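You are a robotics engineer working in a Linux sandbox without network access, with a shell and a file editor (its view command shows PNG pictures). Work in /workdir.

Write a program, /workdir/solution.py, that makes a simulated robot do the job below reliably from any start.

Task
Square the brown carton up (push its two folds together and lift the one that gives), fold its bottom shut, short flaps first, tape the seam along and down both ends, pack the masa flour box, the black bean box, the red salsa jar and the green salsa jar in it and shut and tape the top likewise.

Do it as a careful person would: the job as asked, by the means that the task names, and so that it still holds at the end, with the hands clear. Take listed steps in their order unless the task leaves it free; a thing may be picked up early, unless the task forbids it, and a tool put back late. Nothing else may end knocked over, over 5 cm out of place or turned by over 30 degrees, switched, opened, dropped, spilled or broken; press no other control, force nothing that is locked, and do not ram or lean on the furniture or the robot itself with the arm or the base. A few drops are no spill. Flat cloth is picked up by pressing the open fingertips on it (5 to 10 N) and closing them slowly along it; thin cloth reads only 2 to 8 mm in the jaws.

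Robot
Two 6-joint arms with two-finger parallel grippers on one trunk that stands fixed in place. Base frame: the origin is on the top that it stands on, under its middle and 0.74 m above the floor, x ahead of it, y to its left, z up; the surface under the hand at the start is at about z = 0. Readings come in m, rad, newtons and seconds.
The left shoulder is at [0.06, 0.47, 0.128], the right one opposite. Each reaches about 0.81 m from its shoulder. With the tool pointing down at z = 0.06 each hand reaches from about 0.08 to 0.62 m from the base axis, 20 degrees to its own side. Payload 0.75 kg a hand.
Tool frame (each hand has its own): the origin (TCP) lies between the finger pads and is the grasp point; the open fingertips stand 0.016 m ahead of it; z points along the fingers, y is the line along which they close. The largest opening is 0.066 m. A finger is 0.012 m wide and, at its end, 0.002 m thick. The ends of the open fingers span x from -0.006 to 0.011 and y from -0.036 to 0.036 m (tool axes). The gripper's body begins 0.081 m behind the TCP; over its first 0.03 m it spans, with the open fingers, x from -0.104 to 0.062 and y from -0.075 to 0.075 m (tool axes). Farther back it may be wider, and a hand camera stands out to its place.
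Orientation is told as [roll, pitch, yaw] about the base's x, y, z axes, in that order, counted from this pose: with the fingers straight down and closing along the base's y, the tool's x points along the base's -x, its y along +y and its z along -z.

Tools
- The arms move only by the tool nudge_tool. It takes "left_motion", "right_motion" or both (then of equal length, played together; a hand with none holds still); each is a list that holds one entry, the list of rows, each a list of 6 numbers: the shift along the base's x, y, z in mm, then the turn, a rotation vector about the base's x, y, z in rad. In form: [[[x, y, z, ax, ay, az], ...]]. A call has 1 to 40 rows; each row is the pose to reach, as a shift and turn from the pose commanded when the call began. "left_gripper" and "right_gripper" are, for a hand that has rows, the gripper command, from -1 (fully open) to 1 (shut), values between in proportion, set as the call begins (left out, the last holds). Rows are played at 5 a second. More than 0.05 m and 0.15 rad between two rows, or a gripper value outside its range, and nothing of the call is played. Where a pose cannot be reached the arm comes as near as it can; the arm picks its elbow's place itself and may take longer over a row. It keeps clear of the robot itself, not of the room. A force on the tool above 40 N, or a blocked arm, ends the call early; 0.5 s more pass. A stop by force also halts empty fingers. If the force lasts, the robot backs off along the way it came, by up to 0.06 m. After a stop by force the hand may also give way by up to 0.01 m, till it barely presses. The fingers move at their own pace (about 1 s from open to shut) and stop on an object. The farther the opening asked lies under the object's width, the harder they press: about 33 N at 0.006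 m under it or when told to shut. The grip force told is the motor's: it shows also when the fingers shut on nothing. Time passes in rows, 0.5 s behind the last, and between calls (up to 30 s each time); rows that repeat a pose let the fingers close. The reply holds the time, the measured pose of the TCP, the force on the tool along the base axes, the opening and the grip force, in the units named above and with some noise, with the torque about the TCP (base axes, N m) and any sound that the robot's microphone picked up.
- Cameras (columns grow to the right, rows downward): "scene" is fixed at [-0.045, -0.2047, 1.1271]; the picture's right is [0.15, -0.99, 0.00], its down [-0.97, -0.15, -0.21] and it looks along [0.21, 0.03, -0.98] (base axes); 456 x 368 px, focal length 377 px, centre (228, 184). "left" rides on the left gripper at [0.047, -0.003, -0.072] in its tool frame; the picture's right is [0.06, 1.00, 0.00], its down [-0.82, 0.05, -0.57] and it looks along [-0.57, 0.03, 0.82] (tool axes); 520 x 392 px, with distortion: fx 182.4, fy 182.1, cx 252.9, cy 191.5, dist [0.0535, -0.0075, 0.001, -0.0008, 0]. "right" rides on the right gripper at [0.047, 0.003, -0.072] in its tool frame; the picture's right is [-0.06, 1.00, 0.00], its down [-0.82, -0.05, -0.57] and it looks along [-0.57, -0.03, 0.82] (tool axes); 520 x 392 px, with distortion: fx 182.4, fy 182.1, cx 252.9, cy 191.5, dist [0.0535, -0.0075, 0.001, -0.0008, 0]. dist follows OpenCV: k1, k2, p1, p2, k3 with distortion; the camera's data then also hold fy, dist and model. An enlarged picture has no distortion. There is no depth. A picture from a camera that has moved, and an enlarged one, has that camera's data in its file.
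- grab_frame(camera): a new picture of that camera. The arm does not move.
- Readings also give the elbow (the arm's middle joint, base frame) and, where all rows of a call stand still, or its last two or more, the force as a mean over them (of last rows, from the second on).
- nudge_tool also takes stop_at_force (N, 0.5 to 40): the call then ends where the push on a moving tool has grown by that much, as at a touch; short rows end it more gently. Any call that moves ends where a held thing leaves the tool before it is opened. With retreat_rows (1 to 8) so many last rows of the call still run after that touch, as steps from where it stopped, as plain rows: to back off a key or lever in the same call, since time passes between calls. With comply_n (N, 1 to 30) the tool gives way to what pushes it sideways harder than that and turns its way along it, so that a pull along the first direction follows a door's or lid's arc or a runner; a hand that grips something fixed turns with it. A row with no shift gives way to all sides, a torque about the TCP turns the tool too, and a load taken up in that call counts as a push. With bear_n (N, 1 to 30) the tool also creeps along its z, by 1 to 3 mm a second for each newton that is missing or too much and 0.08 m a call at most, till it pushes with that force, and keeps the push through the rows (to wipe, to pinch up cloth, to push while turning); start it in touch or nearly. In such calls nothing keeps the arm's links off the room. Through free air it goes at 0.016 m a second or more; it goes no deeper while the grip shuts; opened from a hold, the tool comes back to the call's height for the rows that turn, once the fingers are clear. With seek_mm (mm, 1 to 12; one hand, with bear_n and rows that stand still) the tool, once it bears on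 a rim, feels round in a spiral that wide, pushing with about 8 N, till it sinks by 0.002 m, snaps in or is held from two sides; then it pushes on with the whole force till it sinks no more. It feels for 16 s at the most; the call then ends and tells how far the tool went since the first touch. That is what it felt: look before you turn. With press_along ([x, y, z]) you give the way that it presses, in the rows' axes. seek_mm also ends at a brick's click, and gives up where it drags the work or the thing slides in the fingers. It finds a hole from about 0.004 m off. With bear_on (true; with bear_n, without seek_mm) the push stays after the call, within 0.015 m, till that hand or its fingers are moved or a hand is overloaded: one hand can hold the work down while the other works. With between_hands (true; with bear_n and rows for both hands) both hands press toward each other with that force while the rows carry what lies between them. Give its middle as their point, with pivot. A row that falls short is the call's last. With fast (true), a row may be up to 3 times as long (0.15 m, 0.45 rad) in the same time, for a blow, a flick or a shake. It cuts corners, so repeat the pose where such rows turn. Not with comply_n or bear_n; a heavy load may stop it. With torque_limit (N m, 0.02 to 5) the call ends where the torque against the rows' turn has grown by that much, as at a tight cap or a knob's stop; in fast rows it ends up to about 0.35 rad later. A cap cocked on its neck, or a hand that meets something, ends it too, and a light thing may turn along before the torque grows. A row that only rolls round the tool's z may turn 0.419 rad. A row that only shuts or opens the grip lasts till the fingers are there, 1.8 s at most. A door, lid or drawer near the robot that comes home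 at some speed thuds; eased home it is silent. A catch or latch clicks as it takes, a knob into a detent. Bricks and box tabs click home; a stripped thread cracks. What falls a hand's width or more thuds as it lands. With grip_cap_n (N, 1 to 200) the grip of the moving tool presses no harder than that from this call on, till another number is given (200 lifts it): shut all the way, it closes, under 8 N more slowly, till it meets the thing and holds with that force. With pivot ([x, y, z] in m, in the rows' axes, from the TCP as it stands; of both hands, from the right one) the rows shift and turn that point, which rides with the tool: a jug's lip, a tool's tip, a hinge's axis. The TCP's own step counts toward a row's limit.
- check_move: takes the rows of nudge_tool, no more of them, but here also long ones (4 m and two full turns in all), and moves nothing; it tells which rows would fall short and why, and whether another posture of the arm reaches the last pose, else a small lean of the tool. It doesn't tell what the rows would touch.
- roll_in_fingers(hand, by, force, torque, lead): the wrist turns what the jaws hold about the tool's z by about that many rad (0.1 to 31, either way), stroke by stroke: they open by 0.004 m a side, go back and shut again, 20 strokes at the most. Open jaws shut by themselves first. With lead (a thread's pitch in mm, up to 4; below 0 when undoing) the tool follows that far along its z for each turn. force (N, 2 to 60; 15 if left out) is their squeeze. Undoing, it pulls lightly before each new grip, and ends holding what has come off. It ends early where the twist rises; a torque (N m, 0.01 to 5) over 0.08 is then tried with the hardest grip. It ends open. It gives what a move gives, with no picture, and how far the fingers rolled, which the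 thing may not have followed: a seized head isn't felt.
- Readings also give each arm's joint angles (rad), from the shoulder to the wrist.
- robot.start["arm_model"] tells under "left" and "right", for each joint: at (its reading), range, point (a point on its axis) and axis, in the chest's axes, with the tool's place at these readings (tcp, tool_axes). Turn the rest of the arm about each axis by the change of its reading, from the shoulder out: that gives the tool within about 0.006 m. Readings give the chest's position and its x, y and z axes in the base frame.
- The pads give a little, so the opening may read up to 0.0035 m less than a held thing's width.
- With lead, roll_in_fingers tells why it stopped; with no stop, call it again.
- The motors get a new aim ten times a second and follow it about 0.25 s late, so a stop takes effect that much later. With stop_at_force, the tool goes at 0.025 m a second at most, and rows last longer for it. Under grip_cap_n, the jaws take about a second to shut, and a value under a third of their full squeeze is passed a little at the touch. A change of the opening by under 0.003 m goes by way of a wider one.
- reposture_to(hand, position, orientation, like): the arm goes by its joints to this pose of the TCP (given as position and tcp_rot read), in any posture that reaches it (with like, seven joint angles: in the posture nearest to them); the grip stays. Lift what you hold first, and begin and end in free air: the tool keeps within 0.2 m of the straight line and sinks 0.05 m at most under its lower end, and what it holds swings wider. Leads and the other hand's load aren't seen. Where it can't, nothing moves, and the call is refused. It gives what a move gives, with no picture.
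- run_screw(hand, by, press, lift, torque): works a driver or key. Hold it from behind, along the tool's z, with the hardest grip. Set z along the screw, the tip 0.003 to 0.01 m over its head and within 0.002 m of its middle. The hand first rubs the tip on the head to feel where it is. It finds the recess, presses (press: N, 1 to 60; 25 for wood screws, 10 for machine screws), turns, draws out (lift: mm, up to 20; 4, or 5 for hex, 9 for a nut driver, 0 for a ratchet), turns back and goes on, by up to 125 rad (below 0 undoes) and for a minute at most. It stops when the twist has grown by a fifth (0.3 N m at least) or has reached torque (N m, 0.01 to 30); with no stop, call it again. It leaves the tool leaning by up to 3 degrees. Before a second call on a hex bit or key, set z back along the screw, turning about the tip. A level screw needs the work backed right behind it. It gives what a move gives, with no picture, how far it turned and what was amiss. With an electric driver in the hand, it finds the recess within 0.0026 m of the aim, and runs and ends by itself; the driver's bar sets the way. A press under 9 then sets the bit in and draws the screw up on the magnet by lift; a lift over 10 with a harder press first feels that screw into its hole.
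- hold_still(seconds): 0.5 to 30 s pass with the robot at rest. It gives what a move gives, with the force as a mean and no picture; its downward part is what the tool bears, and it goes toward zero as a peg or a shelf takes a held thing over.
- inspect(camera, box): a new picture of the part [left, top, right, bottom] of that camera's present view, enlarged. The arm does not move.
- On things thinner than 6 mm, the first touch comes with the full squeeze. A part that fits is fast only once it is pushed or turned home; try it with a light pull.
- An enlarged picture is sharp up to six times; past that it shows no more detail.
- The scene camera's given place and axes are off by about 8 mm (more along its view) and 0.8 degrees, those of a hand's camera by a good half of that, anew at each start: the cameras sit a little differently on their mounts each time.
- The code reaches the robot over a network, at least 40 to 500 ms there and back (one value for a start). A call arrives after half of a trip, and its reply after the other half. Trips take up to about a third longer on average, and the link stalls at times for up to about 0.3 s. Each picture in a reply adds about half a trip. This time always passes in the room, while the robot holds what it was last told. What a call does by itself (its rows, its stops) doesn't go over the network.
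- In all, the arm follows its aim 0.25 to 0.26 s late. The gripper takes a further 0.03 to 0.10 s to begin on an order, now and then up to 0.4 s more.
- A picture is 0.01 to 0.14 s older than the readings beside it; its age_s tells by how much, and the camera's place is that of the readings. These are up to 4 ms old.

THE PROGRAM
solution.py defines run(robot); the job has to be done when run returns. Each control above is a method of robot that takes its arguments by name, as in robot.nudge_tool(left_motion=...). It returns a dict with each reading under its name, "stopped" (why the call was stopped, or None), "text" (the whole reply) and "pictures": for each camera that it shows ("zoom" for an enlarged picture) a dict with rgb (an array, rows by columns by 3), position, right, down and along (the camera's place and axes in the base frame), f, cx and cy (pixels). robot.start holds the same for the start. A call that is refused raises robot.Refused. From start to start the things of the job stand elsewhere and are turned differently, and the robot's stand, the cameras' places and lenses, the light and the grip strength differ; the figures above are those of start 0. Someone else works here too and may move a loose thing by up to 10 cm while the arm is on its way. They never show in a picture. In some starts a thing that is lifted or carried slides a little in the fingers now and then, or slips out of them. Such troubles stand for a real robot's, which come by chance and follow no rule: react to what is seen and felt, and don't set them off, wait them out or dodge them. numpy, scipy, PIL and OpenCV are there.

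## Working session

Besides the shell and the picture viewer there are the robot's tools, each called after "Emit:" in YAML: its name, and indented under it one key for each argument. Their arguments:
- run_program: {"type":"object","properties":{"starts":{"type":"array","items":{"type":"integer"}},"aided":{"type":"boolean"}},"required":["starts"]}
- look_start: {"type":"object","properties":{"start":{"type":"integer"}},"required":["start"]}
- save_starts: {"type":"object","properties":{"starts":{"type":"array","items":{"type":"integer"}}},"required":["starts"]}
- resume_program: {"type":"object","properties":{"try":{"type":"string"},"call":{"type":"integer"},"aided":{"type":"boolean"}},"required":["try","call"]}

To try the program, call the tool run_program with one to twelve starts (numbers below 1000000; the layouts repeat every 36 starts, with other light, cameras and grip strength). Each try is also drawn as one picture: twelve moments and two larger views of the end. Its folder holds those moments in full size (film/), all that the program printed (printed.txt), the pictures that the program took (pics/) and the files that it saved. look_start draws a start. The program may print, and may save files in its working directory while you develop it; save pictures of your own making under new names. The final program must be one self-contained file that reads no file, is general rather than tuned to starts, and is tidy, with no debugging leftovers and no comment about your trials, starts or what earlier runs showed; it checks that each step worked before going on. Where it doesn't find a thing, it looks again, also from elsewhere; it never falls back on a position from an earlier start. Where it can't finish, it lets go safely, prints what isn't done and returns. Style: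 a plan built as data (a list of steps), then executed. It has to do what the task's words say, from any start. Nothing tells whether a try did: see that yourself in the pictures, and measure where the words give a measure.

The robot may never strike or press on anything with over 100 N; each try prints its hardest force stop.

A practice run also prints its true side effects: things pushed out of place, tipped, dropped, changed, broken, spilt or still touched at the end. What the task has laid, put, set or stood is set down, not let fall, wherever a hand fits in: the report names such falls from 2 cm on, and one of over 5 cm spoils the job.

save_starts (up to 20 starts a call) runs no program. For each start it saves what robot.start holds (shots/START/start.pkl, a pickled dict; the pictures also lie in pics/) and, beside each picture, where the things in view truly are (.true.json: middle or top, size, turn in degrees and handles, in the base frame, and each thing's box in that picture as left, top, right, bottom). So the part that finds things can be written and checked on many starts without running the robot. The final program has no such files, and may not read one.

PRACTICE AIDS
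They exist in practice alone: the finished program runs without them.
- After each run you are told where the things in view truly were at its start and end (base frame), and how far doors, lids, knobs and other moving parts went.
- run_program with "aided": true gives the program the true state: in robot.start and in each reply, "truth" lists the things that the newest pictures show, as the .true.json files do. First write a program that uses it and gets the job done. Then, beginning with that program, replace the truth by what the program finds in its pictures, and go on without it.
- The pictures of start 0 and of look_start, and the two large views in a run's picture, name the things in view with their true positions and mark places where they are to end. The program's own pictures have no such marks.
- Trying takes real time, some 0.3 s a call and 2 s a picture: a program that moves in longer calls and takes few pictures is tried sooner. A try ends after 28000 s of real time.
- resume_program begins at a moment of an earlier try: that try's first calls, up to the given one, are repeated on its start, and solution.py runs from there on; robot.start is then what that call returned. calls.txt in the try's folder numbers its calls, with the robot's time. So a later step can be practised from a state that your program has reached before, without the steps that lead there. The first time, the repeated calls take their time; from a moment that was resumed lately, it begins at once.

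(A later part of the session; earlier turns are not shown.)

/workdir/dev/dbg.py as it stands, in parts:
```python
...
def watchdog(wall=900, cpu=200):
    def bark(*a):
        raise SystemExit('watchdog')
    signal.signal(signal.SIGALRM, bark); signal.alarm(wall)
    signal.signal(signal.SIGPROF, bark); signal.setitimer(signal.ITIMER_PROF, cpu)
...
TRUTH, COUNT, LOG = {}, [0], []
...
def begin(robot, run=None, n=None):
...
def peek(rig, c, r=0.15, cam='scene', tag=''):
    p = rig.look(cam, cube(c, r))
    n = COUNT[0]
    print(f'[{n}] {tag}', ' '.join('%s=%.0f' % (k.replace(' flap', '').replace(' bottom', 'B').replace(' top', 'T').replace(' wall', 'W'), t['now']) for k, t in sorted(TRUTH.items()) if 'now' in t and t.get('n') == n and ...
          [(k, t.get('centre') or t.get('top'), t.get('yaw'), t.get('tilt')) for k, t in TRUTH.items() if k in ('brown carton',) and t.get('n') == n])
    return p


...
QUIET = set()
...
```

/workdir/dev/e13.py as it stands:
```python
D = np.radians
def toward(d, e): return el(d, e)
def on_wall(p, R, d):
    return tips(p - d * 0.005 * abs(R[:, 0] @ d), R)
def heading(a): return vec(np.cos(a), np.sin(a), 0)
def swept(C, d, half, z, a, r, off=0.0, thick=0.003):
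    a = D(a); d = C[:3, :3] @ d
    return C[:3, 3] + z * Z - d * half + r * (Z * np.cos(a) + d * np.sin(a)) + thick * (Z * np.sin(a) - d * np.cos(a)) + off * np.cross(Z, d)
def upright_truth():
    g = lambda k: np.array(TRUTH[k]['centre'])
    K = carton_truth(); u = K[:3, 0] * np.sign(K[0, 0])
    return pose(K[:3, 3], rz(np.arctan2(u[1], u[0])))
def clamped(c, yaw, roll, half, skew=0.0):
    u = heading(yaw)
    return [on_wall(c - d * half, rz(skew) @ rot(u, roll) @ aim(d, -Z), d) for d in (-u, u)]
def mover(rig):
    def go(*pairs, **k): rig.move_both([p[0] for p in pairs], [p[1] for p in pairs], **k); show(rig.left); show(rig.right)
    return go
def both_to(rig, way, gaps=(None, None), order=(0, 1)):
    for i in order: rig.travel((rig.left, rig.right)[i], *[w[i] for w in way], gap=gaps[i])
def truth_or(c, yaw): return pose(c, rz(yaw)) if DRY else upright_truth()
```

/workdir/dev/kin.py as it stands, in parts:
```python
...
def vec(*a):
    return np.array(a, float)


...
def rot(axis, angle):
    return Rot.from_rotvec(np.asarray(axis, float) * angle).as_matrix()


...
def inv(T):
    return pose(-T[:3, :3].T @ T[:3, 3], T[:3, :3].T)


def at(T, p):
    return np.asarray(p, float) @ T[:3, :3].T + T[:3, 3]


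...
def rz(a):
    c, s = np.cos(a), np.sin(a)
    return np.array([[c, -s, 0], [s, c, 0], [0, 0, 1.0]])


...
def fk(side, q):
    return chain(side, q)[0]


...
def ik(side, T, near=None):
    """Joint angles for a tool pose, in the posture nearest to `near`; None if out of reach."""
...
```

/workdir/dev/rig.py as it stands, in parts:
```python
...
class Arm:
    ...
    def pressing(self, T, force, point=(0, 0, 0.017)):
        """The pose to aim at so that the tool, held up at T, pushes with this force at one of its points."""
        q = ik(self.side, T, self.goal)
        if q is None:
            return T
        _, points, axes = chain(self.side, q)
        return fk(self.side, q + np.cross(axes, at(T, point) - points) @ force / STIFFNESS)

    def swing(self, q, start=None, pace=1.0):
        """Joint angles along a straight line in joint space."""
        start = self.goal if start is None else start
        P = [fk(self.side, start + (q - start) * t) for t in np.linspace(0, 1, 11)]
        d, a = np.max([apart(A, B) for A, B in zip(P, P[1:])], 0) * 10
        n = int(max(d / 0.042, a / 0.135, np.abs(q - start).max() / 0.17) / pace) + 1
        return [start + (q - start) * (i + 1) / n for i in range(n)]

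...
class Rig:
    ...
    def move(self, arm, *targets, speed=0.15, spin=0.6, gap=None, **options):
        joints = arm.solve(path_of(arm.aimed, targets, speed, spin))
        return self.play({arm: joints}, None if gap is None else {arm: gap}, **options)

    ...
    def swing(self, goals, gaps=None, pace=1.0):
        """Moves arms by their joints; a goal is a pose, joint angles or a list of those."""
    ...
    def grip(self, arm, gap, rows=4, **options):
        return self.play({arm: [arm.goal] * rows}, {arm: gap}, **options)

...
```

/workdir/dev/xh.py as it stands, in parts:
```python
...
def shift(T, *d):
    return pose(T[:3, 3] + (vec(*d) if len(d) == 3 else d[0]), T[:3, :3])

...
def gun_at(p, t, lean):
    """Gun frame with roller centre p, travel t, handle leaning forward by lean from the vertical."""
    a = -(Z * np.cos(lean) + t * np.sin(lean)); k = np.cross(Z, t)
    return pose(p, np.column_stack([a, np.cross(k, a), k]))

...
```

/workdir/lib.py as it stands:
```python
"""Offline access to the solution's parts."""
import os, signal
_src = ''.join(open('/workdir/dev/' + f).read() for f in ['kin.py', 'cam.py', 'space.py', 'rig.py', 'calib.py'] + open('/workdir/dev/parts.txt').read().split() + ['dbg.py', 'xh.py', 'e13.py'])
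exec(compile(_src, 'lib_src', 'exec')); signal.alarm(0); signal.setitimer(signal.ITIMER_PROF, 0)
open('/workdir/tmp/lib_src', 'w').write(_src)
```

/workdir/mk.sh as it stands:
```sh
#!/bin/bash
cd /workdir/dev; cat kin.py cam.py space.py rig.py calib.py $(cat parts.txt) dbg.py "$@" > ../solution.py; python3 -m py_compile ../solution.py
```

View /workdir/tmp/m.png

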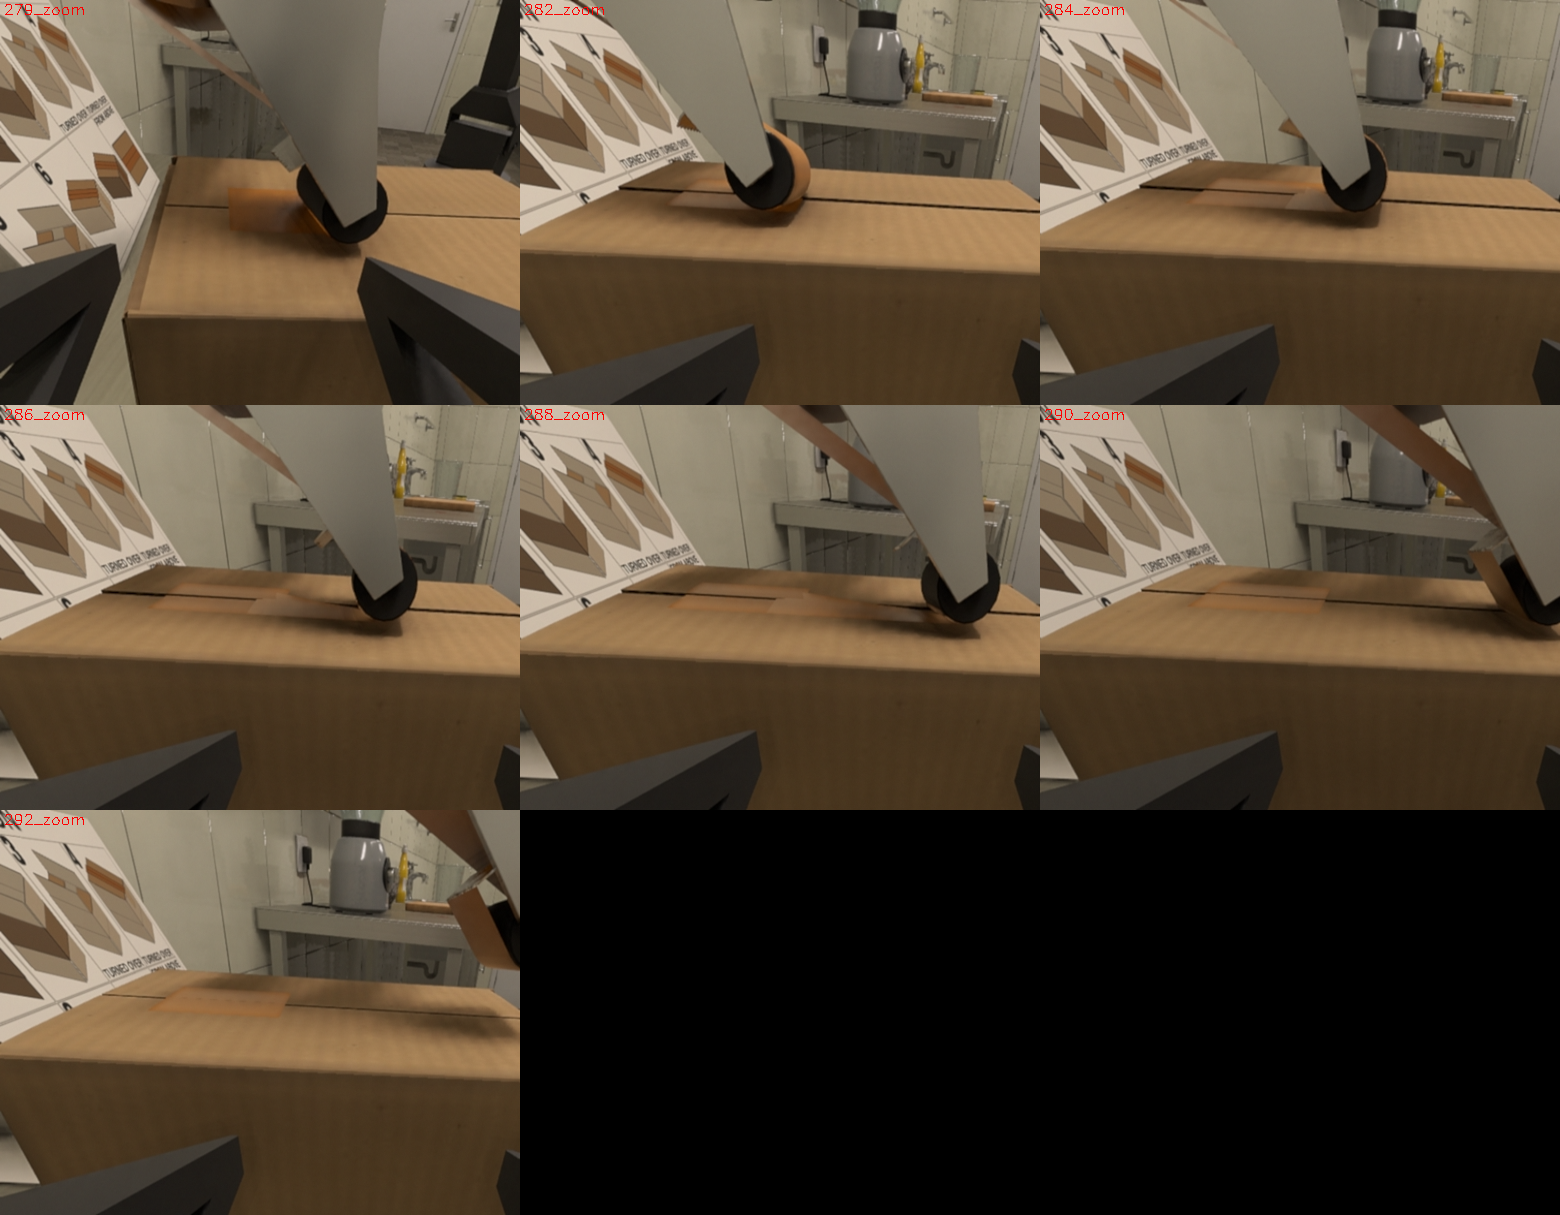

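```bash
cd /workdir; tail -22 runs/038_start0/calls.txt | cut -c1-200; cat > tmp/a.py <<'EOF'
from lib import *
class Rb: start={}
rig,(C,H)=begin(Rb,38,219); L=rig.left; f,s=C[:3,0],C[:3,1]
rig2,_=begin(Rb,38,226)
A=shift(L.aimed,0.09*Z+0.12*s); q0=ik('left',A,L.goal); q1=rig2.left.goal
print(q0,q1)
for t in np.linspace(0,1,12):
    q=q0+(q1-q0)*t; T=inv(C)@fk('left',q)
    print(np.round(at(T,vec(0.003,0.034,0.017)),3),np.round(at(T,vec(0.003,-0.034,0.017)),3))
EOF
python3 tmp/a.py 2>&1 || PYTHONPATH=. python3 tmp/a.py; ./mont.py 042 zoom 3 520 -6:
```

```text
205 422.9 s nudge_tool
206 424.0 s nudge_tool
207 424.4 s inspect
208 425.9 s nudge_tool
209 428.9 s nudge_tool
210 430.0 s nudge_tool
211 431.1 s nudge_tool
212 431.6 s inspect
213 433.3 s nudge_tool
214 433.7 s inspect
215 436.1 s nudge_tool
216 439.3 s nudge_tool
217 439.7 s inspect
218 441.9 s nudge_tool
219 442.3 s inspect
220 443.9 s nudge_tool
221 444.3 s inspect
222 446.5 s nudge_tool
223 447.0 s inspect
224 451.3 s nudge_tool
225 451.8 s grab_frame
226 452.4 s inspect
[-1.3903  0.0907  1.3484  0.1227  1.7147  1.4789] [-0.7034 -0.0746  2.4752  0.8364 -0.9249  2.6149]
[-0.055  0.086  0.119] [-0.055  0.154  0.119]
[-0.022  0.055  0.104] [-0.017  0.122  0.094]
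[0.012 0.03  0.093] [0.024 0.094 0.076]
[0.042 0.011 0.085] [0.063 0.072 0.063]
[ 0.067 -0.     0.08 ] [0.097 0.055 0.055]
[ 0.086 -0.005  0.076] [0.125 0.044 0.051]
[ 0.096 -0.004  0.074] [0.145 0.037 0.05 ]
[0.099 0.002 0.071] [0.155 0.035 0.05 ]
[0.094 0.015 0.068] [0.155 0.039 0.052]
[0.081 0.034 0.066] [0.147 0.047 0.056]
[0.063 0.058 0.066] [0.131 0.062 0.061]
[0.041 0.087 0.069] [0.109 0.083 0.069]
/workdir/runs/042_start0 6
```

View /workdir/tmp/m.png

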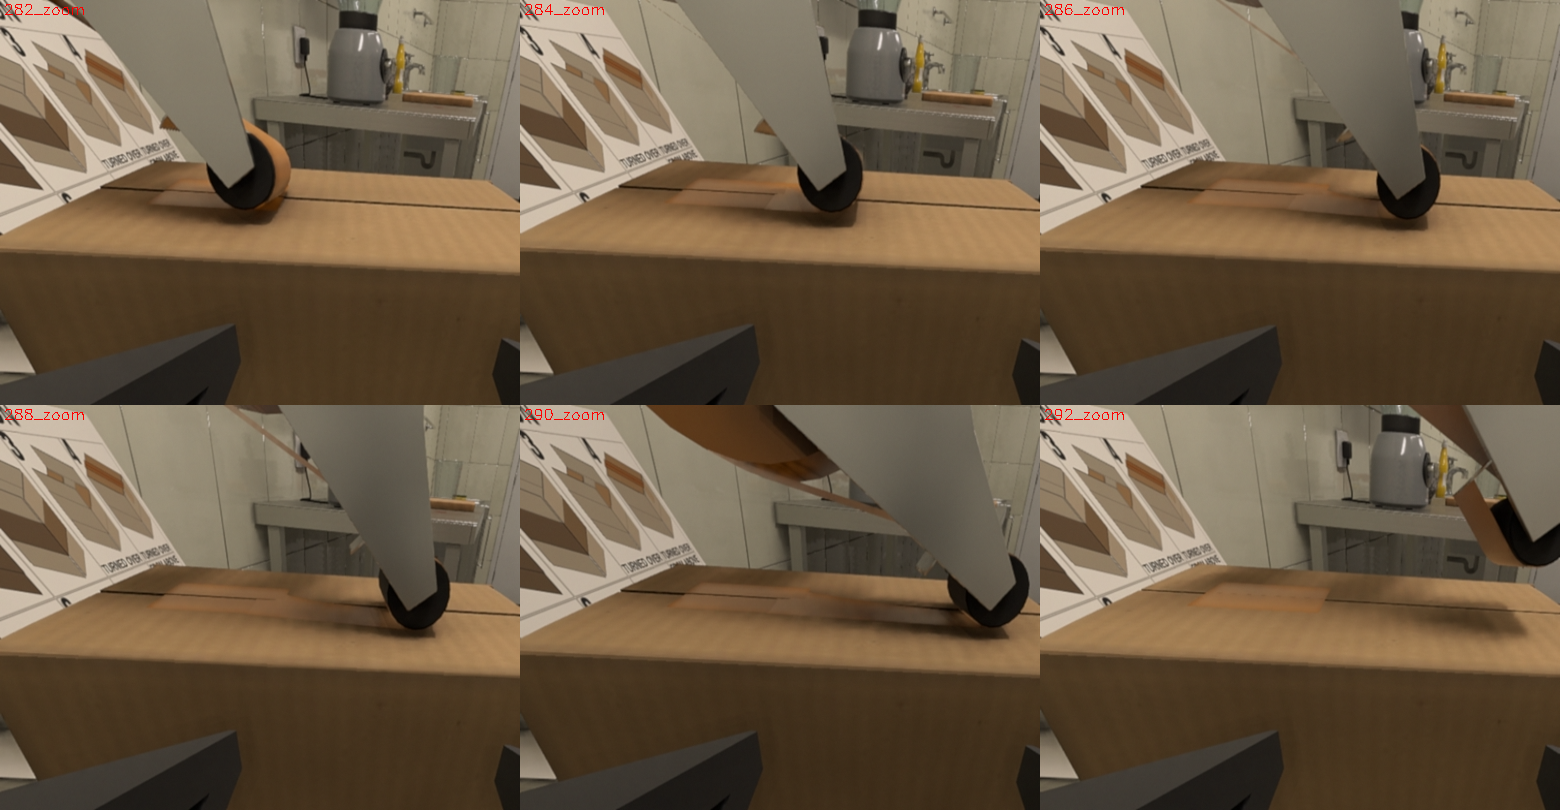

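```bash
cd /workdir/dev; cat > tp.py <<'EOF'
def taper(rig, C, H):
    R = rig.right; f, s = C[:3, 0], C[:3, 1]
    QUIET.update(['carton', 'red tape gun', 'carton leaflet'])
    R.burden = vec(-0.06, 0, 0, 0.45)
    def g(x, y, z, lean, F=0, a=90):
        n = f * np.cos(D(a)) + Z * np.sin(D(a))
        G = gun_at(at(C, vec(x, y, z)) - F * 0.001 * (n @ f) * f, -f, D(lean))
        return R.pressing(G @ H, -F * n, inv(H)[:3, 3])
    def go(*w, speed=0.04):
        rig.move(R, *[g(*p) for p in w], speed=speed, spin=0.4); G = inv(C) @ R.T @ inv(H); print(COUNT[0], w[-1], np.round(G[:3, 3] * 1000, 1), 'tilt %.1f' % np.degrees(G[2, 2]), R.force, R.gap)
    return go
EOF
cat > e25.py <<'EOF'
def run(robot):
    watchdog(600)
    rig, (C, H) = begin(robot, 38, 226)
    L, R = rig.left, rig.right; f, s = C[:3, 0], C[:3, 1]; spot = C[:3, 3]
    go = taper(rig, C, H)
    rig.swing({L: shift(L.aimed, 0.06 * s - 0.09 * f)})
    y = 0.004
    go((0.02, y, 0.1, 0), (-0.09, y, 0.12, 0), speed=0.1)
    print('land'); go((-0.097, y, 0.075, 0), speed=0.1); go((-0.097, y, 0.068, 0, 5), speed=0.01)
    print('dwell'); rig.grip(R, 0, 10)
    print('reverse'); go((-0.082, y, 0.068, 0, 5)); go((-0.067, y, 0.068, 0, 5))
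    go((-0.06, y, 0.1, 0), (0.03, y, 0.13, 0), (0.022, y, 0.08, 25), speed=0.1)
    print('lean'); go((0.022, y, 0.068, 25, 5), speed=0.02); go((0.007, y, 0.068, 25, 5)); go((-0.008, y, 0.068, 25, 5))
    print('slow'); go((-0.023, y, 0.068, 25, 5), speed=0.005)
    print('hard'); go((-0.023, y, 0.068, 25, 18), speed=0.05); go((-0.038, y, 0.068, 25, 18)); 
    go((-0.038, y, 0.09, 25), (-0.04, -0.15, 0.12, 0), speed=0.1)
    peek(rig, at(C, vec(0.0, 0, 0.055)), 0.1)
EOF
../mk.sh xh.py e13.py e19.py tp.py e25.py; ../dry.py
```

```text
 
dry run OK, calls 242
```

Emit:
resume_program:
  try: "038_start0"
  call: 226
  aided: true

```text
start 0: the program ran to its end; ended at 487 s after 16 calls; force stops 0; side effects: kit gun is still touched; picture: runs/045_start0/film.png
truly, at the start (base frame, m): masa flour box middle [0.235, 0.176, 0.038], turned 149.0 degrees; brown carton inside top [0.012, -0.191, 0.079], turned -89.0 degrees; black bean box middle [0.312, -0.132, 0.033], turned 86.0 degrees; red salsa jar middle [0.41, 0.084, 0.036], turned 130.0 degrees; green salsa jar middle [0.223, -0.033, 0.036], turned 179.0 degrees; red tape gun middle [0.328, -0.435, 0.029], turned -87.0 degrees; brown carton back top flap middle [0.147, -0.339, 0.011], turned to 0.0 degrees (shut 90.0, open 0.0); brown carton back wall middle [0.058, -0.34, 0.011], turned to 178.0 degrees (shut 90.0, open 0.0); brown carton front top flap middle [0.145, -0.189, 0.002], turned to 0.0 degrees (shut 90.0, open 0.0); brown carton left top flap middle [0.141, -0.159, 0.008], turned to 0.0 degrees (shut 90.0, open 0.0); brown carton back bottom flap middle [-0.031, -0.341, 0.011], turned to 0.0 degrees (shut 90.0, open 0.0); carton leaflet middle [0.603, -0.216, 0.133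], turned -76.0 degrees; brown carton left wall middle [0.056, -0.16, 0.008], turned to 2.0 degrees (shut 90.0, open 0.0)
truly, at the end (base frame, m): brown carton middle [0.222, 0.08, 0.127], turned -164.0 degrees; masa flour box middle [0.387, 0.669, 0.038], turned 178.0 degrees; brown carton inside top [0.244, 0.006, 0.171], turned -164.0 degrees; black bean box middle [0.423, 0.371, 0.033], turned -179.0 degrees; red salsa jar middle [0.423, 0.58, 0.036], turned -166.0 degrees; green salsa jar middle [0.437, 0.475, 0.036], turned -109.0 degrees; red tape gun middle [0.3, -0.136, 0.384], turned 107.0 degrees; brown carton front bottom flap middle [0.233, 0.043, 0.177], turned to 89.9 degrees (shut 90.0, open 0.0); brown carton right bottom flap middle [0.178, -0.013, 0.173], turned to 89.7 degrees (shut 90.0, open 0.0); brown carton front top flap middle [0.222, 0.08, 0.038], turned to -0.4 degrees (shut 90.0, open 0.0); brown carton left bottom flap middle [0.31, 0.026, 0.173], turned to 89.7 degrees (shut 90.0, open 0.0); brown carton right wall middle [0.141, -0.024, 0.127], turned to 89.9 degrees (shut 90.0, open 0.0); brown carton back bottom flap middle [0.255, -0.031, 0.177], turned to 89.9 degrees (shut 90.0, open 0.0); brown carton left wall middle [0.346, 0.036, 0.127], turned to 89.9 degrees (shut 90.0, open 0.0); brown carton right top flap middle [0.141, -0.024, 0.042], turned to 0.1 degrees (shut 90.0, open 0.0); brown carton back wall middle [0.266, -0.067, 0.127], turned to 90.1 degrees (shut 90.0, open 0.0)
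truly, parts that move: brown carton back top flap turns from 90 (shut) to 0 (open) degrees: 0 at the start, 0 to 0.6 on the way, 0.6 at the end; brown carton back wall turns from 90 (shut) to 0 (open) degrees: 178 at the start, 90.1 to 178 on the way, 90.1 at the end; brown carton front top flap turns from 90 (shut) to 0 (open) degrees: 0 at the start, -0.4 to 1 on the way, -0.4 at the end; brown carton left top flap turns from 90 (shut) to 0 (open) degrees: 0 at the start, 0 to 0.2 on the way, 0.2 at the end; brown carton back bottom flap turns from 90 (shut) to 0 (open) degrees: 0 at the start, 0 to 89.9 on the way, 89.9 at the end; brown carton left wall turns from 90 (shut) to 0 (open) degrees: 2 at the start, 2 to 89.9 on the way, 89.9 at the end; brown carton front bottom flap turns from 90 (shut) to 0 (open) degrees: 89.7 at the start, 89.6 to 90.3 on the way, 89.9 at the end; brown carton left bottom flap turns from 90 (shut) to 0 (open) degrees: 89.7 at the start, 89.7 to 90 on the way, 89.7 at the end
   !! 228 ['heard: snap']
228 (-0.09, 0.004, 0.12, 0) [-89.3   4.1 124. ] tilt -0.2 [ 5.1  7.2 -1.5] 0.0218
land
229 (-0.097, 0.004, 0.075, 0) [-95.6   4.1  78.9] tilt -0.2 [ 5.4  6.3 -1.3] 0.0218
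230 (-0.097, 0.004, 0.068, 0, 5) [-96.    5.1  69.8] tilt -0.2 [2.1 2.1 4.6] 0.0218
dwell
reverse
232 (-0.082, 0.004, 0.068, 0, 5) [-84.7   4.2  69.1] tilt 0.1 [-4.9 -6.3 -1.7] 0.0218
233 (-0.067, 0.004, 0.068, 0, 5) [-68.9   5.3  69.4] tilt -0.0 [-5.3 -5.9 -2.5] 0.0218
234 (0.022, 0.004, 0.08, 25) [22.   3.3 84. ] tilt 0.0 [ 6.8  8.8 -0.4] 0.0218
lean
235 (0.022, 0.004, 0.068, 25, 5) [22.2  4.9 67.8] tilt -0.1 [-0.1  0.5  3.7] 0.0218
236 (0.007, 0.004, 0.068, 25, 5) [ 6.9  2.9 67.2] tilt 0.3 [6.4 8.2 0.6] 0.0218
237 (-0.008, 0.004, 0.068, 25, 5) [-7.   1.6 67.6] tilt 0.6 [6.6 7.8 0.8] 0.0218
slow
238 (-0.023, 0.004, 0.068, 25, 5) [-21.9   1.4  67.7] tilt 0.5 [5.4 7.1 1.4] 0.0218
hard
239 (-0.023, 0.004, 0.068, 25, 18) [-25.3   4.8  65.7] tilt 0.0 [ 0.6  1.4 16.3] 0.0218
240 (-0.038, 0.004, 0.068, 25, 18) [-37.2   0.9  65.2] tilt 0.3 [5.5 4.5 9.6] 0.0219
241 (-0.04, -0.15, 0.12, 0) [ -38.7 -152.2  120.3] tilt 0.3 [-7.  -2.8 -8.1] 0.0218
[242]  backB=90 backW=90 frontB=90 leftB=90 leftW=90 rightB=90 rightW=90 [('brown carton', [0.222, 0.08, 0.127], -164.0, 90)]
```

```bash
cd /workdir; ./mont.py last zoom 1 700 -1:
```

```text
/workdir/runs/045_start0 1
```

View /workdir/tmp/m.png

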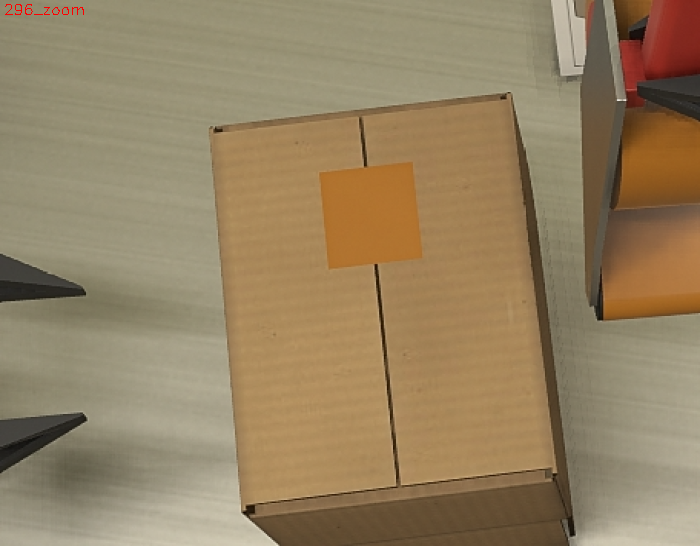

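```bash
cd /workdir/dev; cat > tp.py <<'EOF'
def taper(rig, C, H):
    R = rig.right; f, s = C[:3, 0], C[:3, 1]
    QUIET.update(['carton', 'red tape gun', 'carton leaflet'])
    R.burden = vec(-0.06, 0, 0, 0.45)
    def g(x, y, z, lean, F=0, a=90, tilt=0, yaw=0):
        n = f * np.cos(D(a)) + Z * np.sin(D(a))
        G = gun_at(at(C, vec(x, y, z)) - F * 0.001 * (n @ f) * f, -f, D(lean))
        G[:3, :3] = rz(D(yaw)) @ rot(-f, D(tilt)) @ G[:3, :3]
        return R.pressing(G @ H, -F * n, inv(H)[:3, 3])
    def go(*w, speed=0.04, spin=0.4):
        rig.move(R, *[g(*p) for p in w], speed=speed, spin=spin); G = inv(C) @ R.T @ inv(H); print(COUNT[0], w[-1], np.round(G[:3, 3] * 1000, 1), 'tilt %.1f' % np.degrees(G[2, 2]), R.force, R.gap)
    return go
EOF
cat > e25.py <<'EOF'
def run(robot):
    watchdog(600)
    rig, (C, H) = begin(robot, 38, 226)
    L, R = rig.left, rig.right; f, s = C[:3, 0], C[:3, 1]; spot = C[:3, 3]
    go = taper(rig, C, H)
    rig.swing({L: shift(L.aimed, 0.06 * s - 0.09 * f)})
    y = 0.004; z = 0.068
    print('tilt'); go((0.022, y, z, 0, 7, 90, -5), spin=0.1); go((0.022, y, z, 0, 7, 90, 5), spin=0.05); go((0.022, y, z, 0, 7, 90, 0), spin=0.1)
    print('yaw'); go((0.007, y, z, 0, 7, 90, 0, -10), spin=0.1); go((0.007, y, z, 0, 7, 90, 0, 10), spin=0.1)
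    print('side')
    for dy in (-0.012, -0.024, 0.012, 0.024):
        go((-0.008, y + dy, z + 0.012, 0)); go((-0.008, y + dy, z, 0, 7))
    print('fast land'); go((-0.022, y, z + 0.03, 0)); go((-0.022, y, z, 0, 7), speed=0.2)
    print('fast roll'); go((-0.08, y, z, 0, 7), speed=0.2)
    print('at 0.082'); go((-0.06, y, z + 0.04, 0), (0.082, y, z + 0.03, 0), speed=0.1);  go((0.082, y, z, 0, 5)); go((0.097, y, z, 0, 5))
    go((0.097, y, 0.09, 0), (0.04, -0.15, 0.12, 0), speed=0.1)
    peek(rig, at(C, vec(0.0, 0, 0.055)), 0.1)
EOF
../mk.sh xh.py e13.py e19.py tp.py e25.py; ../dry.py
```

```text
 
dry run OK, calls 248
```

Emit:
resume_program:
  try: "038_start0"
  call: 226
  aided: true

```text
start 0: the program ran to its end; ended at 500 s after 22 calls; force stops 0; side effects: kit gun is still touched; picture: runs/046_start0/film.png
truly, at the start (base frame, m): masa flour box middle [0.235, 0.176, 0.038], turned 149.0 degrees; brown carton inside top [0.012, -0.191, 0.079], turned -89.0 degrees; black bean box middle [0.312, -0.132, 0.033], turned 86.0 degrees; red salsa jar middle [0.41, 0.084, 0.036], turned 130.0 degrees; green salsa jar middle [0.223, -0.033, 0.036], turned 179.0 degrees; red tape gun middle [0.328, -0.435, 0.029], turned -87.0 degrees; brown carton back top flap middle [0.147, -0.339, 0.011], turned to 0.0 degrees (shut 90.0, open 0.0); brown carton back wall middle [0.058, -0.34, 0.011], turned to 178.0 degrees (shut 90.0, open 0.0); brown carton front top flap middle [0.145, -0.189, 0.002], turned to 0.0 degrees (shut 90.0, open 0.0); brown carton left top flap middle [0.141, -0.159, 0.008], turned to 0.0 degrees (shut 90.0, open 0.0); brown carton back bottom flap middle [-0.031, -0.341, 0.011], turned to 0.0 degrees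 (shut 90.0, open 0.0); carton leaflet middle [0.603, -0.216, 0.133], turned -76.0 degrees; brown carton left wall middle [0.056, -0.16, 0.008], turned to 2.0 degrees (shut 90.0, open 0.0)
truly, at the end (base frame, m): brown carton middle [0.222, 0.081, 0.127], turned -164.0 degrees; brown carton inside top [0.243, 0.008, 0.171], turned -164.0 degrees; black bean box middle [0.423, 0.371, 0.033], turned -179.0 degrees; red salsa jar middle [0.423, 0.58, 0.036], turned -166.0 degrees; green salsa jar middle [0.437, 0.475, 0.036], turned -109.0 degrees; red tape gun middle [0.376, -0.113, 0.385], turned 111.0 degrees; brown carton front bottom flap middle [0.233, 0.045, 0.177], turned to 90.1 degrees (shut 90.0, open 0.0); brown carton right bottom flap middle [0.178, -0.012, 0.173], turned to 89.8 degrees (shut 90.0, open 0.0); brown carton front top flap middle [0.222, 0.081, 0.038], turned to 0.9 degrees (shut 90.0, open 0.0); brown carton left bottom flap middle [0.309, 0.027, 0.173], turned to 89.8 degrees (shut 90.0, open 0.0); brown carton right wall middle [0.141, -0.023, 0.127], turned to 89.9 degrees (shut 90.0, open 0.0); brown carton back bottom flap middle [0.254, -0.03, 0.177], turned to 89.9 degrees (shut 90.0, open 0.0); brown carton left wall middle [0.346, 0.038, 0.127], turned to 89.9 degrees (shut 90.0, open 0.0); brown carton right top flap middle [0.141, -0.023, 0.042], turned to 0.1 degrees (shut 90.0, open 0.0); brown carton back wall middle [0.265, -0.066, 0.127], turned to 90.1 degrees (shut 90.0, open 0.0); brown carton left top flap middle [0.346, 0.038, 0.042], turned to 0.2 degrees (shut 90.0, open 0.0)
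truly, parts that move: brown carton back top flap turns from 90 (shut) to 0 (open) degrees: 0 at the start, 0 to 0.6 on the way, 0.6 at the end; brown carton back wall turns from 90 (shut) to 0 (open) degrees: 178 at the start, 90.1 to 178 on the way, 90.1 at the end; brown carton front top flap turns from 90 (shut) to 0 (open) degrees: 0 at the start, 0 to 1 on the way, 0.9 at the end; brown carton left top flap turns from 90 (shut) to 0 (open) degrees: 0 at the start, 0 to 0.2 on the way, 0.2 at the end; brown carton back bottom flap turns from 90 (shut) to 0 (open) degrees: 0 at the start, 0 to 90 on the way, 89.9 at the end; brown carton left wall turns from 90 (shut) to 0 (open) degrees: 2 at the start, 2 to 89.9 on the way, 89.9 at the end; brown carton front bottom flap turns from 90 (shut) to 0 (open) degrees: 89.7 at the start, 89.5 to 90.2 on the way, 90.1 at the end; brown carton left bottom flap turns from 90 (shut) to 0 (open) degrees: 89.7 at the start, 89.7 to 89.9 on the way, 89.8 at the end
tilt
228 (0.022, 0.004, 0.068, 0, 7, 90, -5) [23.4  2.1 69.1] tilt -4.7 [6.5 7.2 2.1] 0.0218
229 (0.022, 0.004, 0.068, 0, 7, 90, 5) [24.4  3.9 69.4] tilt 4.8 [-5.4 -7.1 -0.9] 0.0218
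230 (0.022, 0.004, 0.068, 0, 7, 90, 0) [22.3  3.  68.6] tilt 0.2 [7.6 8.8 2.8] 0.0218
yaw
231 (0.007, 0.004, 0.068, 0, 7, 90, 0, -10) [ 7.9  2.4 69. ] tilt 0.2 [7.3 7.7 2. ] 0.0218
232 (0.007, 0.004, 0.068, 0, 7, 90, 0, 10) [ 8.6  2.9 68.8] tilt 0.0 [-6.9 -5.8  0.3] 0.0218
side
233 (-0.008, -0.008, 0.08, 0) [ -5.7 -10.   83.1] tilt 0.1 [ 9.   8.6 -1.5] 0.0218
   !! 234 ['heard: rip']
234 (-0.008, -0.008, 0.068, 0, 7) [-5.7 -8.9 69.1] tilt 0.1 [3.3 1.4 7.3] 0.0218
235 (-0.008, -0.02, 0.08, 0) [ -6.5 -21.4  81.9] tilt 0.2 [-0.1  1.5 -8.3] 0.0218
236 (-0.008, -0.02, 0.068, 0, 7) [ -7.1 -20.7  69. ] tilt -0.3 [-0.3 -1.3  6.8] 0.0218
237 (-0.008, 0.016, 0.08, 0) [-7.1 14.2 80.3] tilt 0.4 [-6.3 -9.3 -8.5] 0.0218
238 (-0.008, 0.016, 0.068, 0, 7) [-6.8 15.9 69.5] tilt -0.0 [2.  2.2 7.4] 0.0218
239 (-0.008, 0.028, 0.08, 0) [-7.1 26.6 79.4] tilt 0.4 [-5.2 -9.5 -7.7] 0.0218
240 (-0.008, 0.028, 0.068, 0, 7) [-7.2 29.4 69. ] tilt -0.3 [1.5 2.  6.4] 0.0218
fast land
241 (-0.022, 0.004, 0.098, 0) [-22.4   1.9  98.1] tilt 0.4 [ 4.8  6.9 -4.1] 0.0218
242 (-0.022, 0.004, 0.068, 0, 7) [-21.2   3.1  68.8] tilt 0.0 [3.  2.7 6.7] 0.0218
fast roll
   !! 243 ['heard: rip']
243 (-0.08, 0.004, 0.068, 0, 7) [-80.3   2.3  68.7] tilt 0.1 [5.2 7.4 2.4] 0.0218
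at 0.082
   !! 244 ['heard: snap']
244 (0.082, 0.004, 0.098, 0) [83.1  2.4 96.9] tilt 0.2 [-11.2  -9.7  -8.7] 0.0218
245 (0.082, 0.004, 0.068, 0, 5) [83.7  4.4 68.7] tilt -0.4 [3.2 4.4 5.4] 0.0218
246 (0.097, 0.004, 0.068, 0, 5) [94.8  4.2 68.7] tilt -0.0 [-10.3  -8.6  -2. ] 0.0218
247 (0.04, -0.15, 0.12, 0) [  41.  -151.4  122.5] tilt 0.1 [10.5  5.1  0.1] 0.0218
[248]  backB=90 backW=90 frontB=90 leftB=90 leftW=90 rightB=90 rightW=90 [('brown carton', [0.222, 0.081, 0.127], -164.0, 90)]
```

```bash
cd /workdir; ./mont.py last zoom 1 700 -1:
```

```text
/workdir/runs/046_start0 1
```

View /workdir/tmp/m.png

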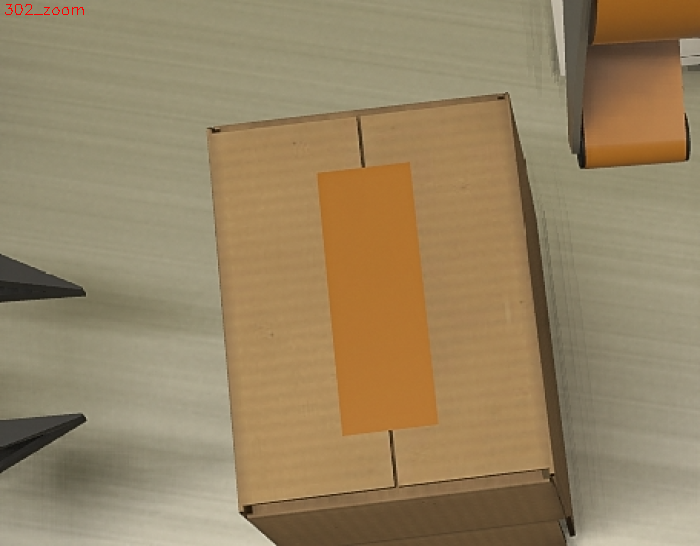

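```bash
cd /workdir/dev; cat > e25.py <<'EOF'
def run(robot):
    watchdog(600)
    rig, (C, H) = begin(robot, 38, 226)
    L, R = rig.left, rig.right; f, s = C[:3, 0], C[:3, 1]; spot = C[:3, 3]
    go = taper(rig, C, H)
    rig.swing({L: shift(L.aimed, 0.06 * s - 0.09 * f)})
    y = 0.005; z = 0.068; x = 0.0215
    for dy, tilt in ((-0.012, -3), (0.012, 3), (0.012, -3), (-0.012, 3), (-0.006, 3), (-0.02, 3), (-0.03, 3), (-0.04, 3), (-0.009, 3)):
        go((x, y + dy, z + 0.01, 0, 0, 90, tilt)); go((x, y + dy, z, 0, 6, 90, tilt), speed=0.02); x -= 0.015
    go((x, y, 0.09, 0), (x, -0.15, 0.12, 0), speed=0.1)
    peek(rig, at(C, vec(0.0, 0, 0.055)), 0.1)
EOF
../mk.sh xh.py e13.py e19.py tp.py e25.py; ../dry.py
```

```text
 
dry run OK, calls 247
```

Emit:
resume_program:
  try: "038_start0"
  call: 226
  aided: true

```text
start 0: the program ran to its end; ended at 494 s after 21 calls; force stops 0; side effects: kit gun is still touched; picture: runs/047_start0/film.png
truly, at the start (base frame, m): masa flour box middle [0.235, 0.176, 0.038], turned 149.0 degrees; brown carton inside top [0.012, -0.191, 0.079], turned -89.0 degrees; black bean box middle [0.312, -0.132, 0.033], turned 86.0 degrees; red salsa jar middle [0.41, 0.084, 0.036], turned 130.0 degrees; green salsa jar middle [0.223, -0.033, 0.036], turned 179.0 degrees; red tape gun middle [0.328, -0.435, 0.029], turned -87.0 degrees; brown carton back top flap middle [0.147, -0.339, 0.011], turned to 0.0 degrees (shut 90.0, open 0.0); brown carton back wall middle [0.058, -0.34, 0.011], turned to 178.0 degrees (shut 90.0, open 0.0); brown carton front top flap middle [0.145, -0.189, 0.002], turned to 0.0 degrees (shut 90.0, open 0.0); brown carton left top flap middle [0.141, -0.159, 0.008],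 turned to 0.0 degrees (shut 90.0, open 0.0); brown carton back bottom flap middle [-0.031, -0.341, 0.011], turned to 0.0 degrees (shut 90.0, open 0.0); carton leaflet middle [0.603, -0.216, 0.133], turned -76.0 degrees; brown carton left wall middle [0.056, -0.16, 0.008], turned to 2.0 degrees (shut 90.0, open 0.0)
truly, at the end (base frame, m): brown carton middle [0.222, 0.082, 0.127], turned -164.0 degrees; masa flour box middle [0.387, 0.669, 0.038], turned 178.0 degrees; brown carton inside top [0.243, 0.008, 0.171], turned -164.0 degrees; black bean box middle [0.423, 0.371, 0.033], turned -179.0 degrees; red salsa jar middle [0.423, 0.58, 0.036], turned -166.0 degrees; green salsa jar middle [0.437, 0.475, 0.036], turned -109.0 degrees; red tape gun middle [0.229, -0.16, 0.385], turned 112.0 degrees; brown carton front bottom flap middle [0.232, 0.045, 0.177], turned to 89.6 degrees (shut 90.0, open 0.0); brown carton right bottom flap middle [0.177, -0.011, 0.173], turned to 89.7 degrees (shut 90.0, open 0.0); brown carton front top flap middle [0.222, 0.081, 0.038], turned to 1.0 degrees (shut 90.0, open 0.0); brown carton left bottom flap middle [0.309, 0.027, 0.173], turned to 89.7 degrees (shut 90.0, open 0.0); brown carton right wall middle [0.141, -0.022, 0.127], turned to 89.9 degrees (shut 90.0, open 0.0); brown carton back bottom flap middle [0.254, -0.029, 0.177], turned to 89.8 degrees (shut 90.0, open 0.0); brown carton left wall middle [0.346, 0.038, 0.127], turned to 89.9 degrees (shut 90.0, open 0.0); brown carton right top flap middle [0.141, -0.022, 0.042], turned to 0.1 degrees (shut 90.0, open 0.0); brown carton back wall middle [0.265, -0.066, 0.127], turned to 90.1 degrees (shut 90.0, open 0.0)
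truly, parts that move: brown carton back top flap turns from 90 (shut) to 0 (open) degrees: 0 at the start, 0 to 0.6 on the way, 0.6 at the end; brown carton back wall turns from 90 (shut) to 0 (open) degrees: 178 at the start, 90.1 to 178 on the way, 90.1 at the end; brown carton front top flap turns from 90 (shut) to 0 (open) degrees: 0 at the start, 0 to 1 on the way, 1 at the end; brown carton left top flap turns from 90 (shut) to 0 (open) degrees: 0 at the start, 0 to 0.2 on the way, 0.2 at the end; brown carton back bottom flap turns from 90 (shut) to 0 (open) degrees: 0 at the start, 0 to 90 on the way, 89.8 at the end; brown carton left wall turns from 90 (shut) to 0 (open) degrees: 2 at the start, 2 to 89.9 on the way, 89.9 at the end; brown carton front bottom flap turns from 90 (shut) to 0 (open) degrees: 89.7 at the start, 89.6 to 90 on the way, 89.6 at the end; brown carton left bottom flap turns from 90 (shut) to 0 (open) degrees: 89.7 at the start, 89.7 to 89.7 on the way, 89.7 at the end
228 (0.0215, -0.007, 0.078, 0, 0, 90, -3) [22.4 -6.9 80.8] tilt -2.9 [ 7.4  8.9 -2.6] 0.0218
229 (0.0215, -0.007, 0.068, 0, 6, 90, -3) [21.8 -7.  69. ] tilt -3.1 [-0.7  0.5  3.7] 0.0218
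230 (0.006499999999999999, 0.017, 0.078, 0, 0, 90, 3) [ 7.9 15.8 77.5] tilt 3.0 [-5.9 -8.4 -8.7] 0.0218
231 (0.006499999999999999, 0.017, 0.068, 0, 6, 90, 3) [ 8.  18.2 69.6] tilt 2.6 [3.5 2.1 6.3] 0.0218
232 (-0.0085, 0.017, 0.078, 0, 0, 90, -3) [-7.7 16.6 80.3] tilt -3.0 [ 8.   9.9 -1.5] 0.0218
233 (-0.0085, 0.017, 0.068, 0, 6, 90, -3) [-7.  17.3 68.8] tilt -3.3 [1.1 2.8 5.5] 0.0218
234 (-0.0235, -0.007, 0.078, 0, 0, 90, 3) [-21.8  -7.4  80. ] tilt 2.8 [ 0.9  0.1 -8.8] 0.0218
   !! 235 ['heard: rip']
235 (-0.0235, -0.007, 0.068, 0, 6, 90, 3) [-21.8  -6.1  70. ] tilt 2.8 [0.5 0.7 5.9] 0.0218
236 (-0.0385, -0.001, 0.078, 0, 0, 90, 3) [-37.6  -1.3  82.1] tilt 2.7 [ 6.3  6.1 -4.5] 0.0218
   !! 237 ['heard: rip']
237 (-0.0385, -0.001, 0.068, 0, 6, 90, 3) [-36.6   0.4  69.4] tilt 2.7 [4.2 3.3 7. ] 0.0218
238 (-0.0535, -0.015, 0.078, 0, 0, 90, 3) [-54.9 -15.8  82.1] tilt 3.1 [ 6.3  8.9 -1.5] 0.0218
239 (-0.0535, -0.015, 0.068, 0, 6, 90, 3) [-50.9 -14.9  69.4] tilt 2.9 [1.2 0.4 5.7] 0.0218
240 (-0.0685, -0.024999999999999998, 0.078, 0, 0, 90, 3) [-66.3 -27.4  81.2] tilt 3.3 [ 7.4  7.3 -2.4] 0.0218
241 (-0.0685, -0.024999999999999998, 0.068, 0, 6, 90, 3) [-67.2 -25.3  69.5] tilt 2.8 [1.4 1.4 6.5] 0.0218
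242 (-0.0835, -0.035, 0.078, 0, 0, 90, 3) [-82.1 -37.1  80.6] tilt 3.2 [ 6.7  7.3 -2.1] 0.0218
243 (-0.0835, -0.035, 0.068, 0, 6, 90, 3) [-81.6 -34.5  69.1] tilt 2.7 [0.3 1.3 5.6] 0.0218
244 (-0.0985, -0.003999999999999999, 0.078, 0, 0, 90, 3) [-98.4  -4.9  80. ] tilt 3.0 [-4.  -7.6 -7.2] 0.0218
   !! 245 ['heard: rip']
245 (-0.0985, -0.003999999999999999, 0.068, 0, 6, 90, 3) [-96.2  -3.1  69.3] tilt 2.8 [2.4 2.4 6. ] 0.0218
   !! 246 ['heard: snap']
246 (-0.1135, -0.15, 0.12, 0) [-114.1 -152.   121.1] tilt 0.3 [ 4.3  3.2 -2.1] 0.0218
[247]  backB=90 backW=90 frontB=90 leftB=90 leftW=90 rightB=90 rightW=90 [('brown carton', [0.222, 0.082, 0.127], -164.0, 90)]
```

```bash
cd /workdir/dev; sed -i 's/def go(\*w, speed=0.04, spin=0.4):/def go(*w, speed=0.04, spin=0.4, say=True):/; s/G = inv(C) @ R.T @ inv(H); print(COUNT\[0\], w\[-1\]/G = inv(C) @ R.T @ inv(H)\n        if say or "rip" in rig.heard: print(COUNT[0], np.round(w[-1], 3).tolist()/' tp.py; cat > e25.py <<'EOF'
def run(robot):
    watchdog(800)
    rig, (C, H) = begin(robot, 38, 226)
    L, R = rig.left, rig.right; f, s = C[:3, 0], C[:3, 1]; spot = C[:3, 3]
    go = taper(rig, C, H)
    rig.swing({L: shift(L.aimed, 0.06 * s - 0.09 * f)})
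    y = 0.0055; z = 0.068; x = 0.009
    for tilt, sign, F in ((-3, 1, 6), (-3, -1, 6), (0, 1, 6), (0, -1, 6), (6, 1, 6), (6, -1, 6), (0, 1, 2)):
        print('--', tilt, sign, F)
        for dy in np.arange(0.024, -0.025, -0.003) * sign:
            go((x, y + dy, z + 0.007, 0, 0, 90, tilt), (x, y + dy, z + 0.004, 0, 0, 90, tilt), (x, y + dy, z, 0, F, 90, tilt), say=False)
            if 'rip' in rig.heard: break
            rig.move(R, shift(R.aimed, 0.015 * Z))
        rig.move(R, shift(R.aimed, 0.015 * Z))
        x -= 0.0175
    go((x, y, 0.09, 0), (x, -0.15, 0.12, 0), speed=0.1)
    peek(rig, at(C, vec(0.0, 0, 0.055)), 0.1)
EOF
../mk.sh xh.py e13.py e19.py tp.py e25.py; ../dry.py
```

```text
 
dry run OK, calls 474
```

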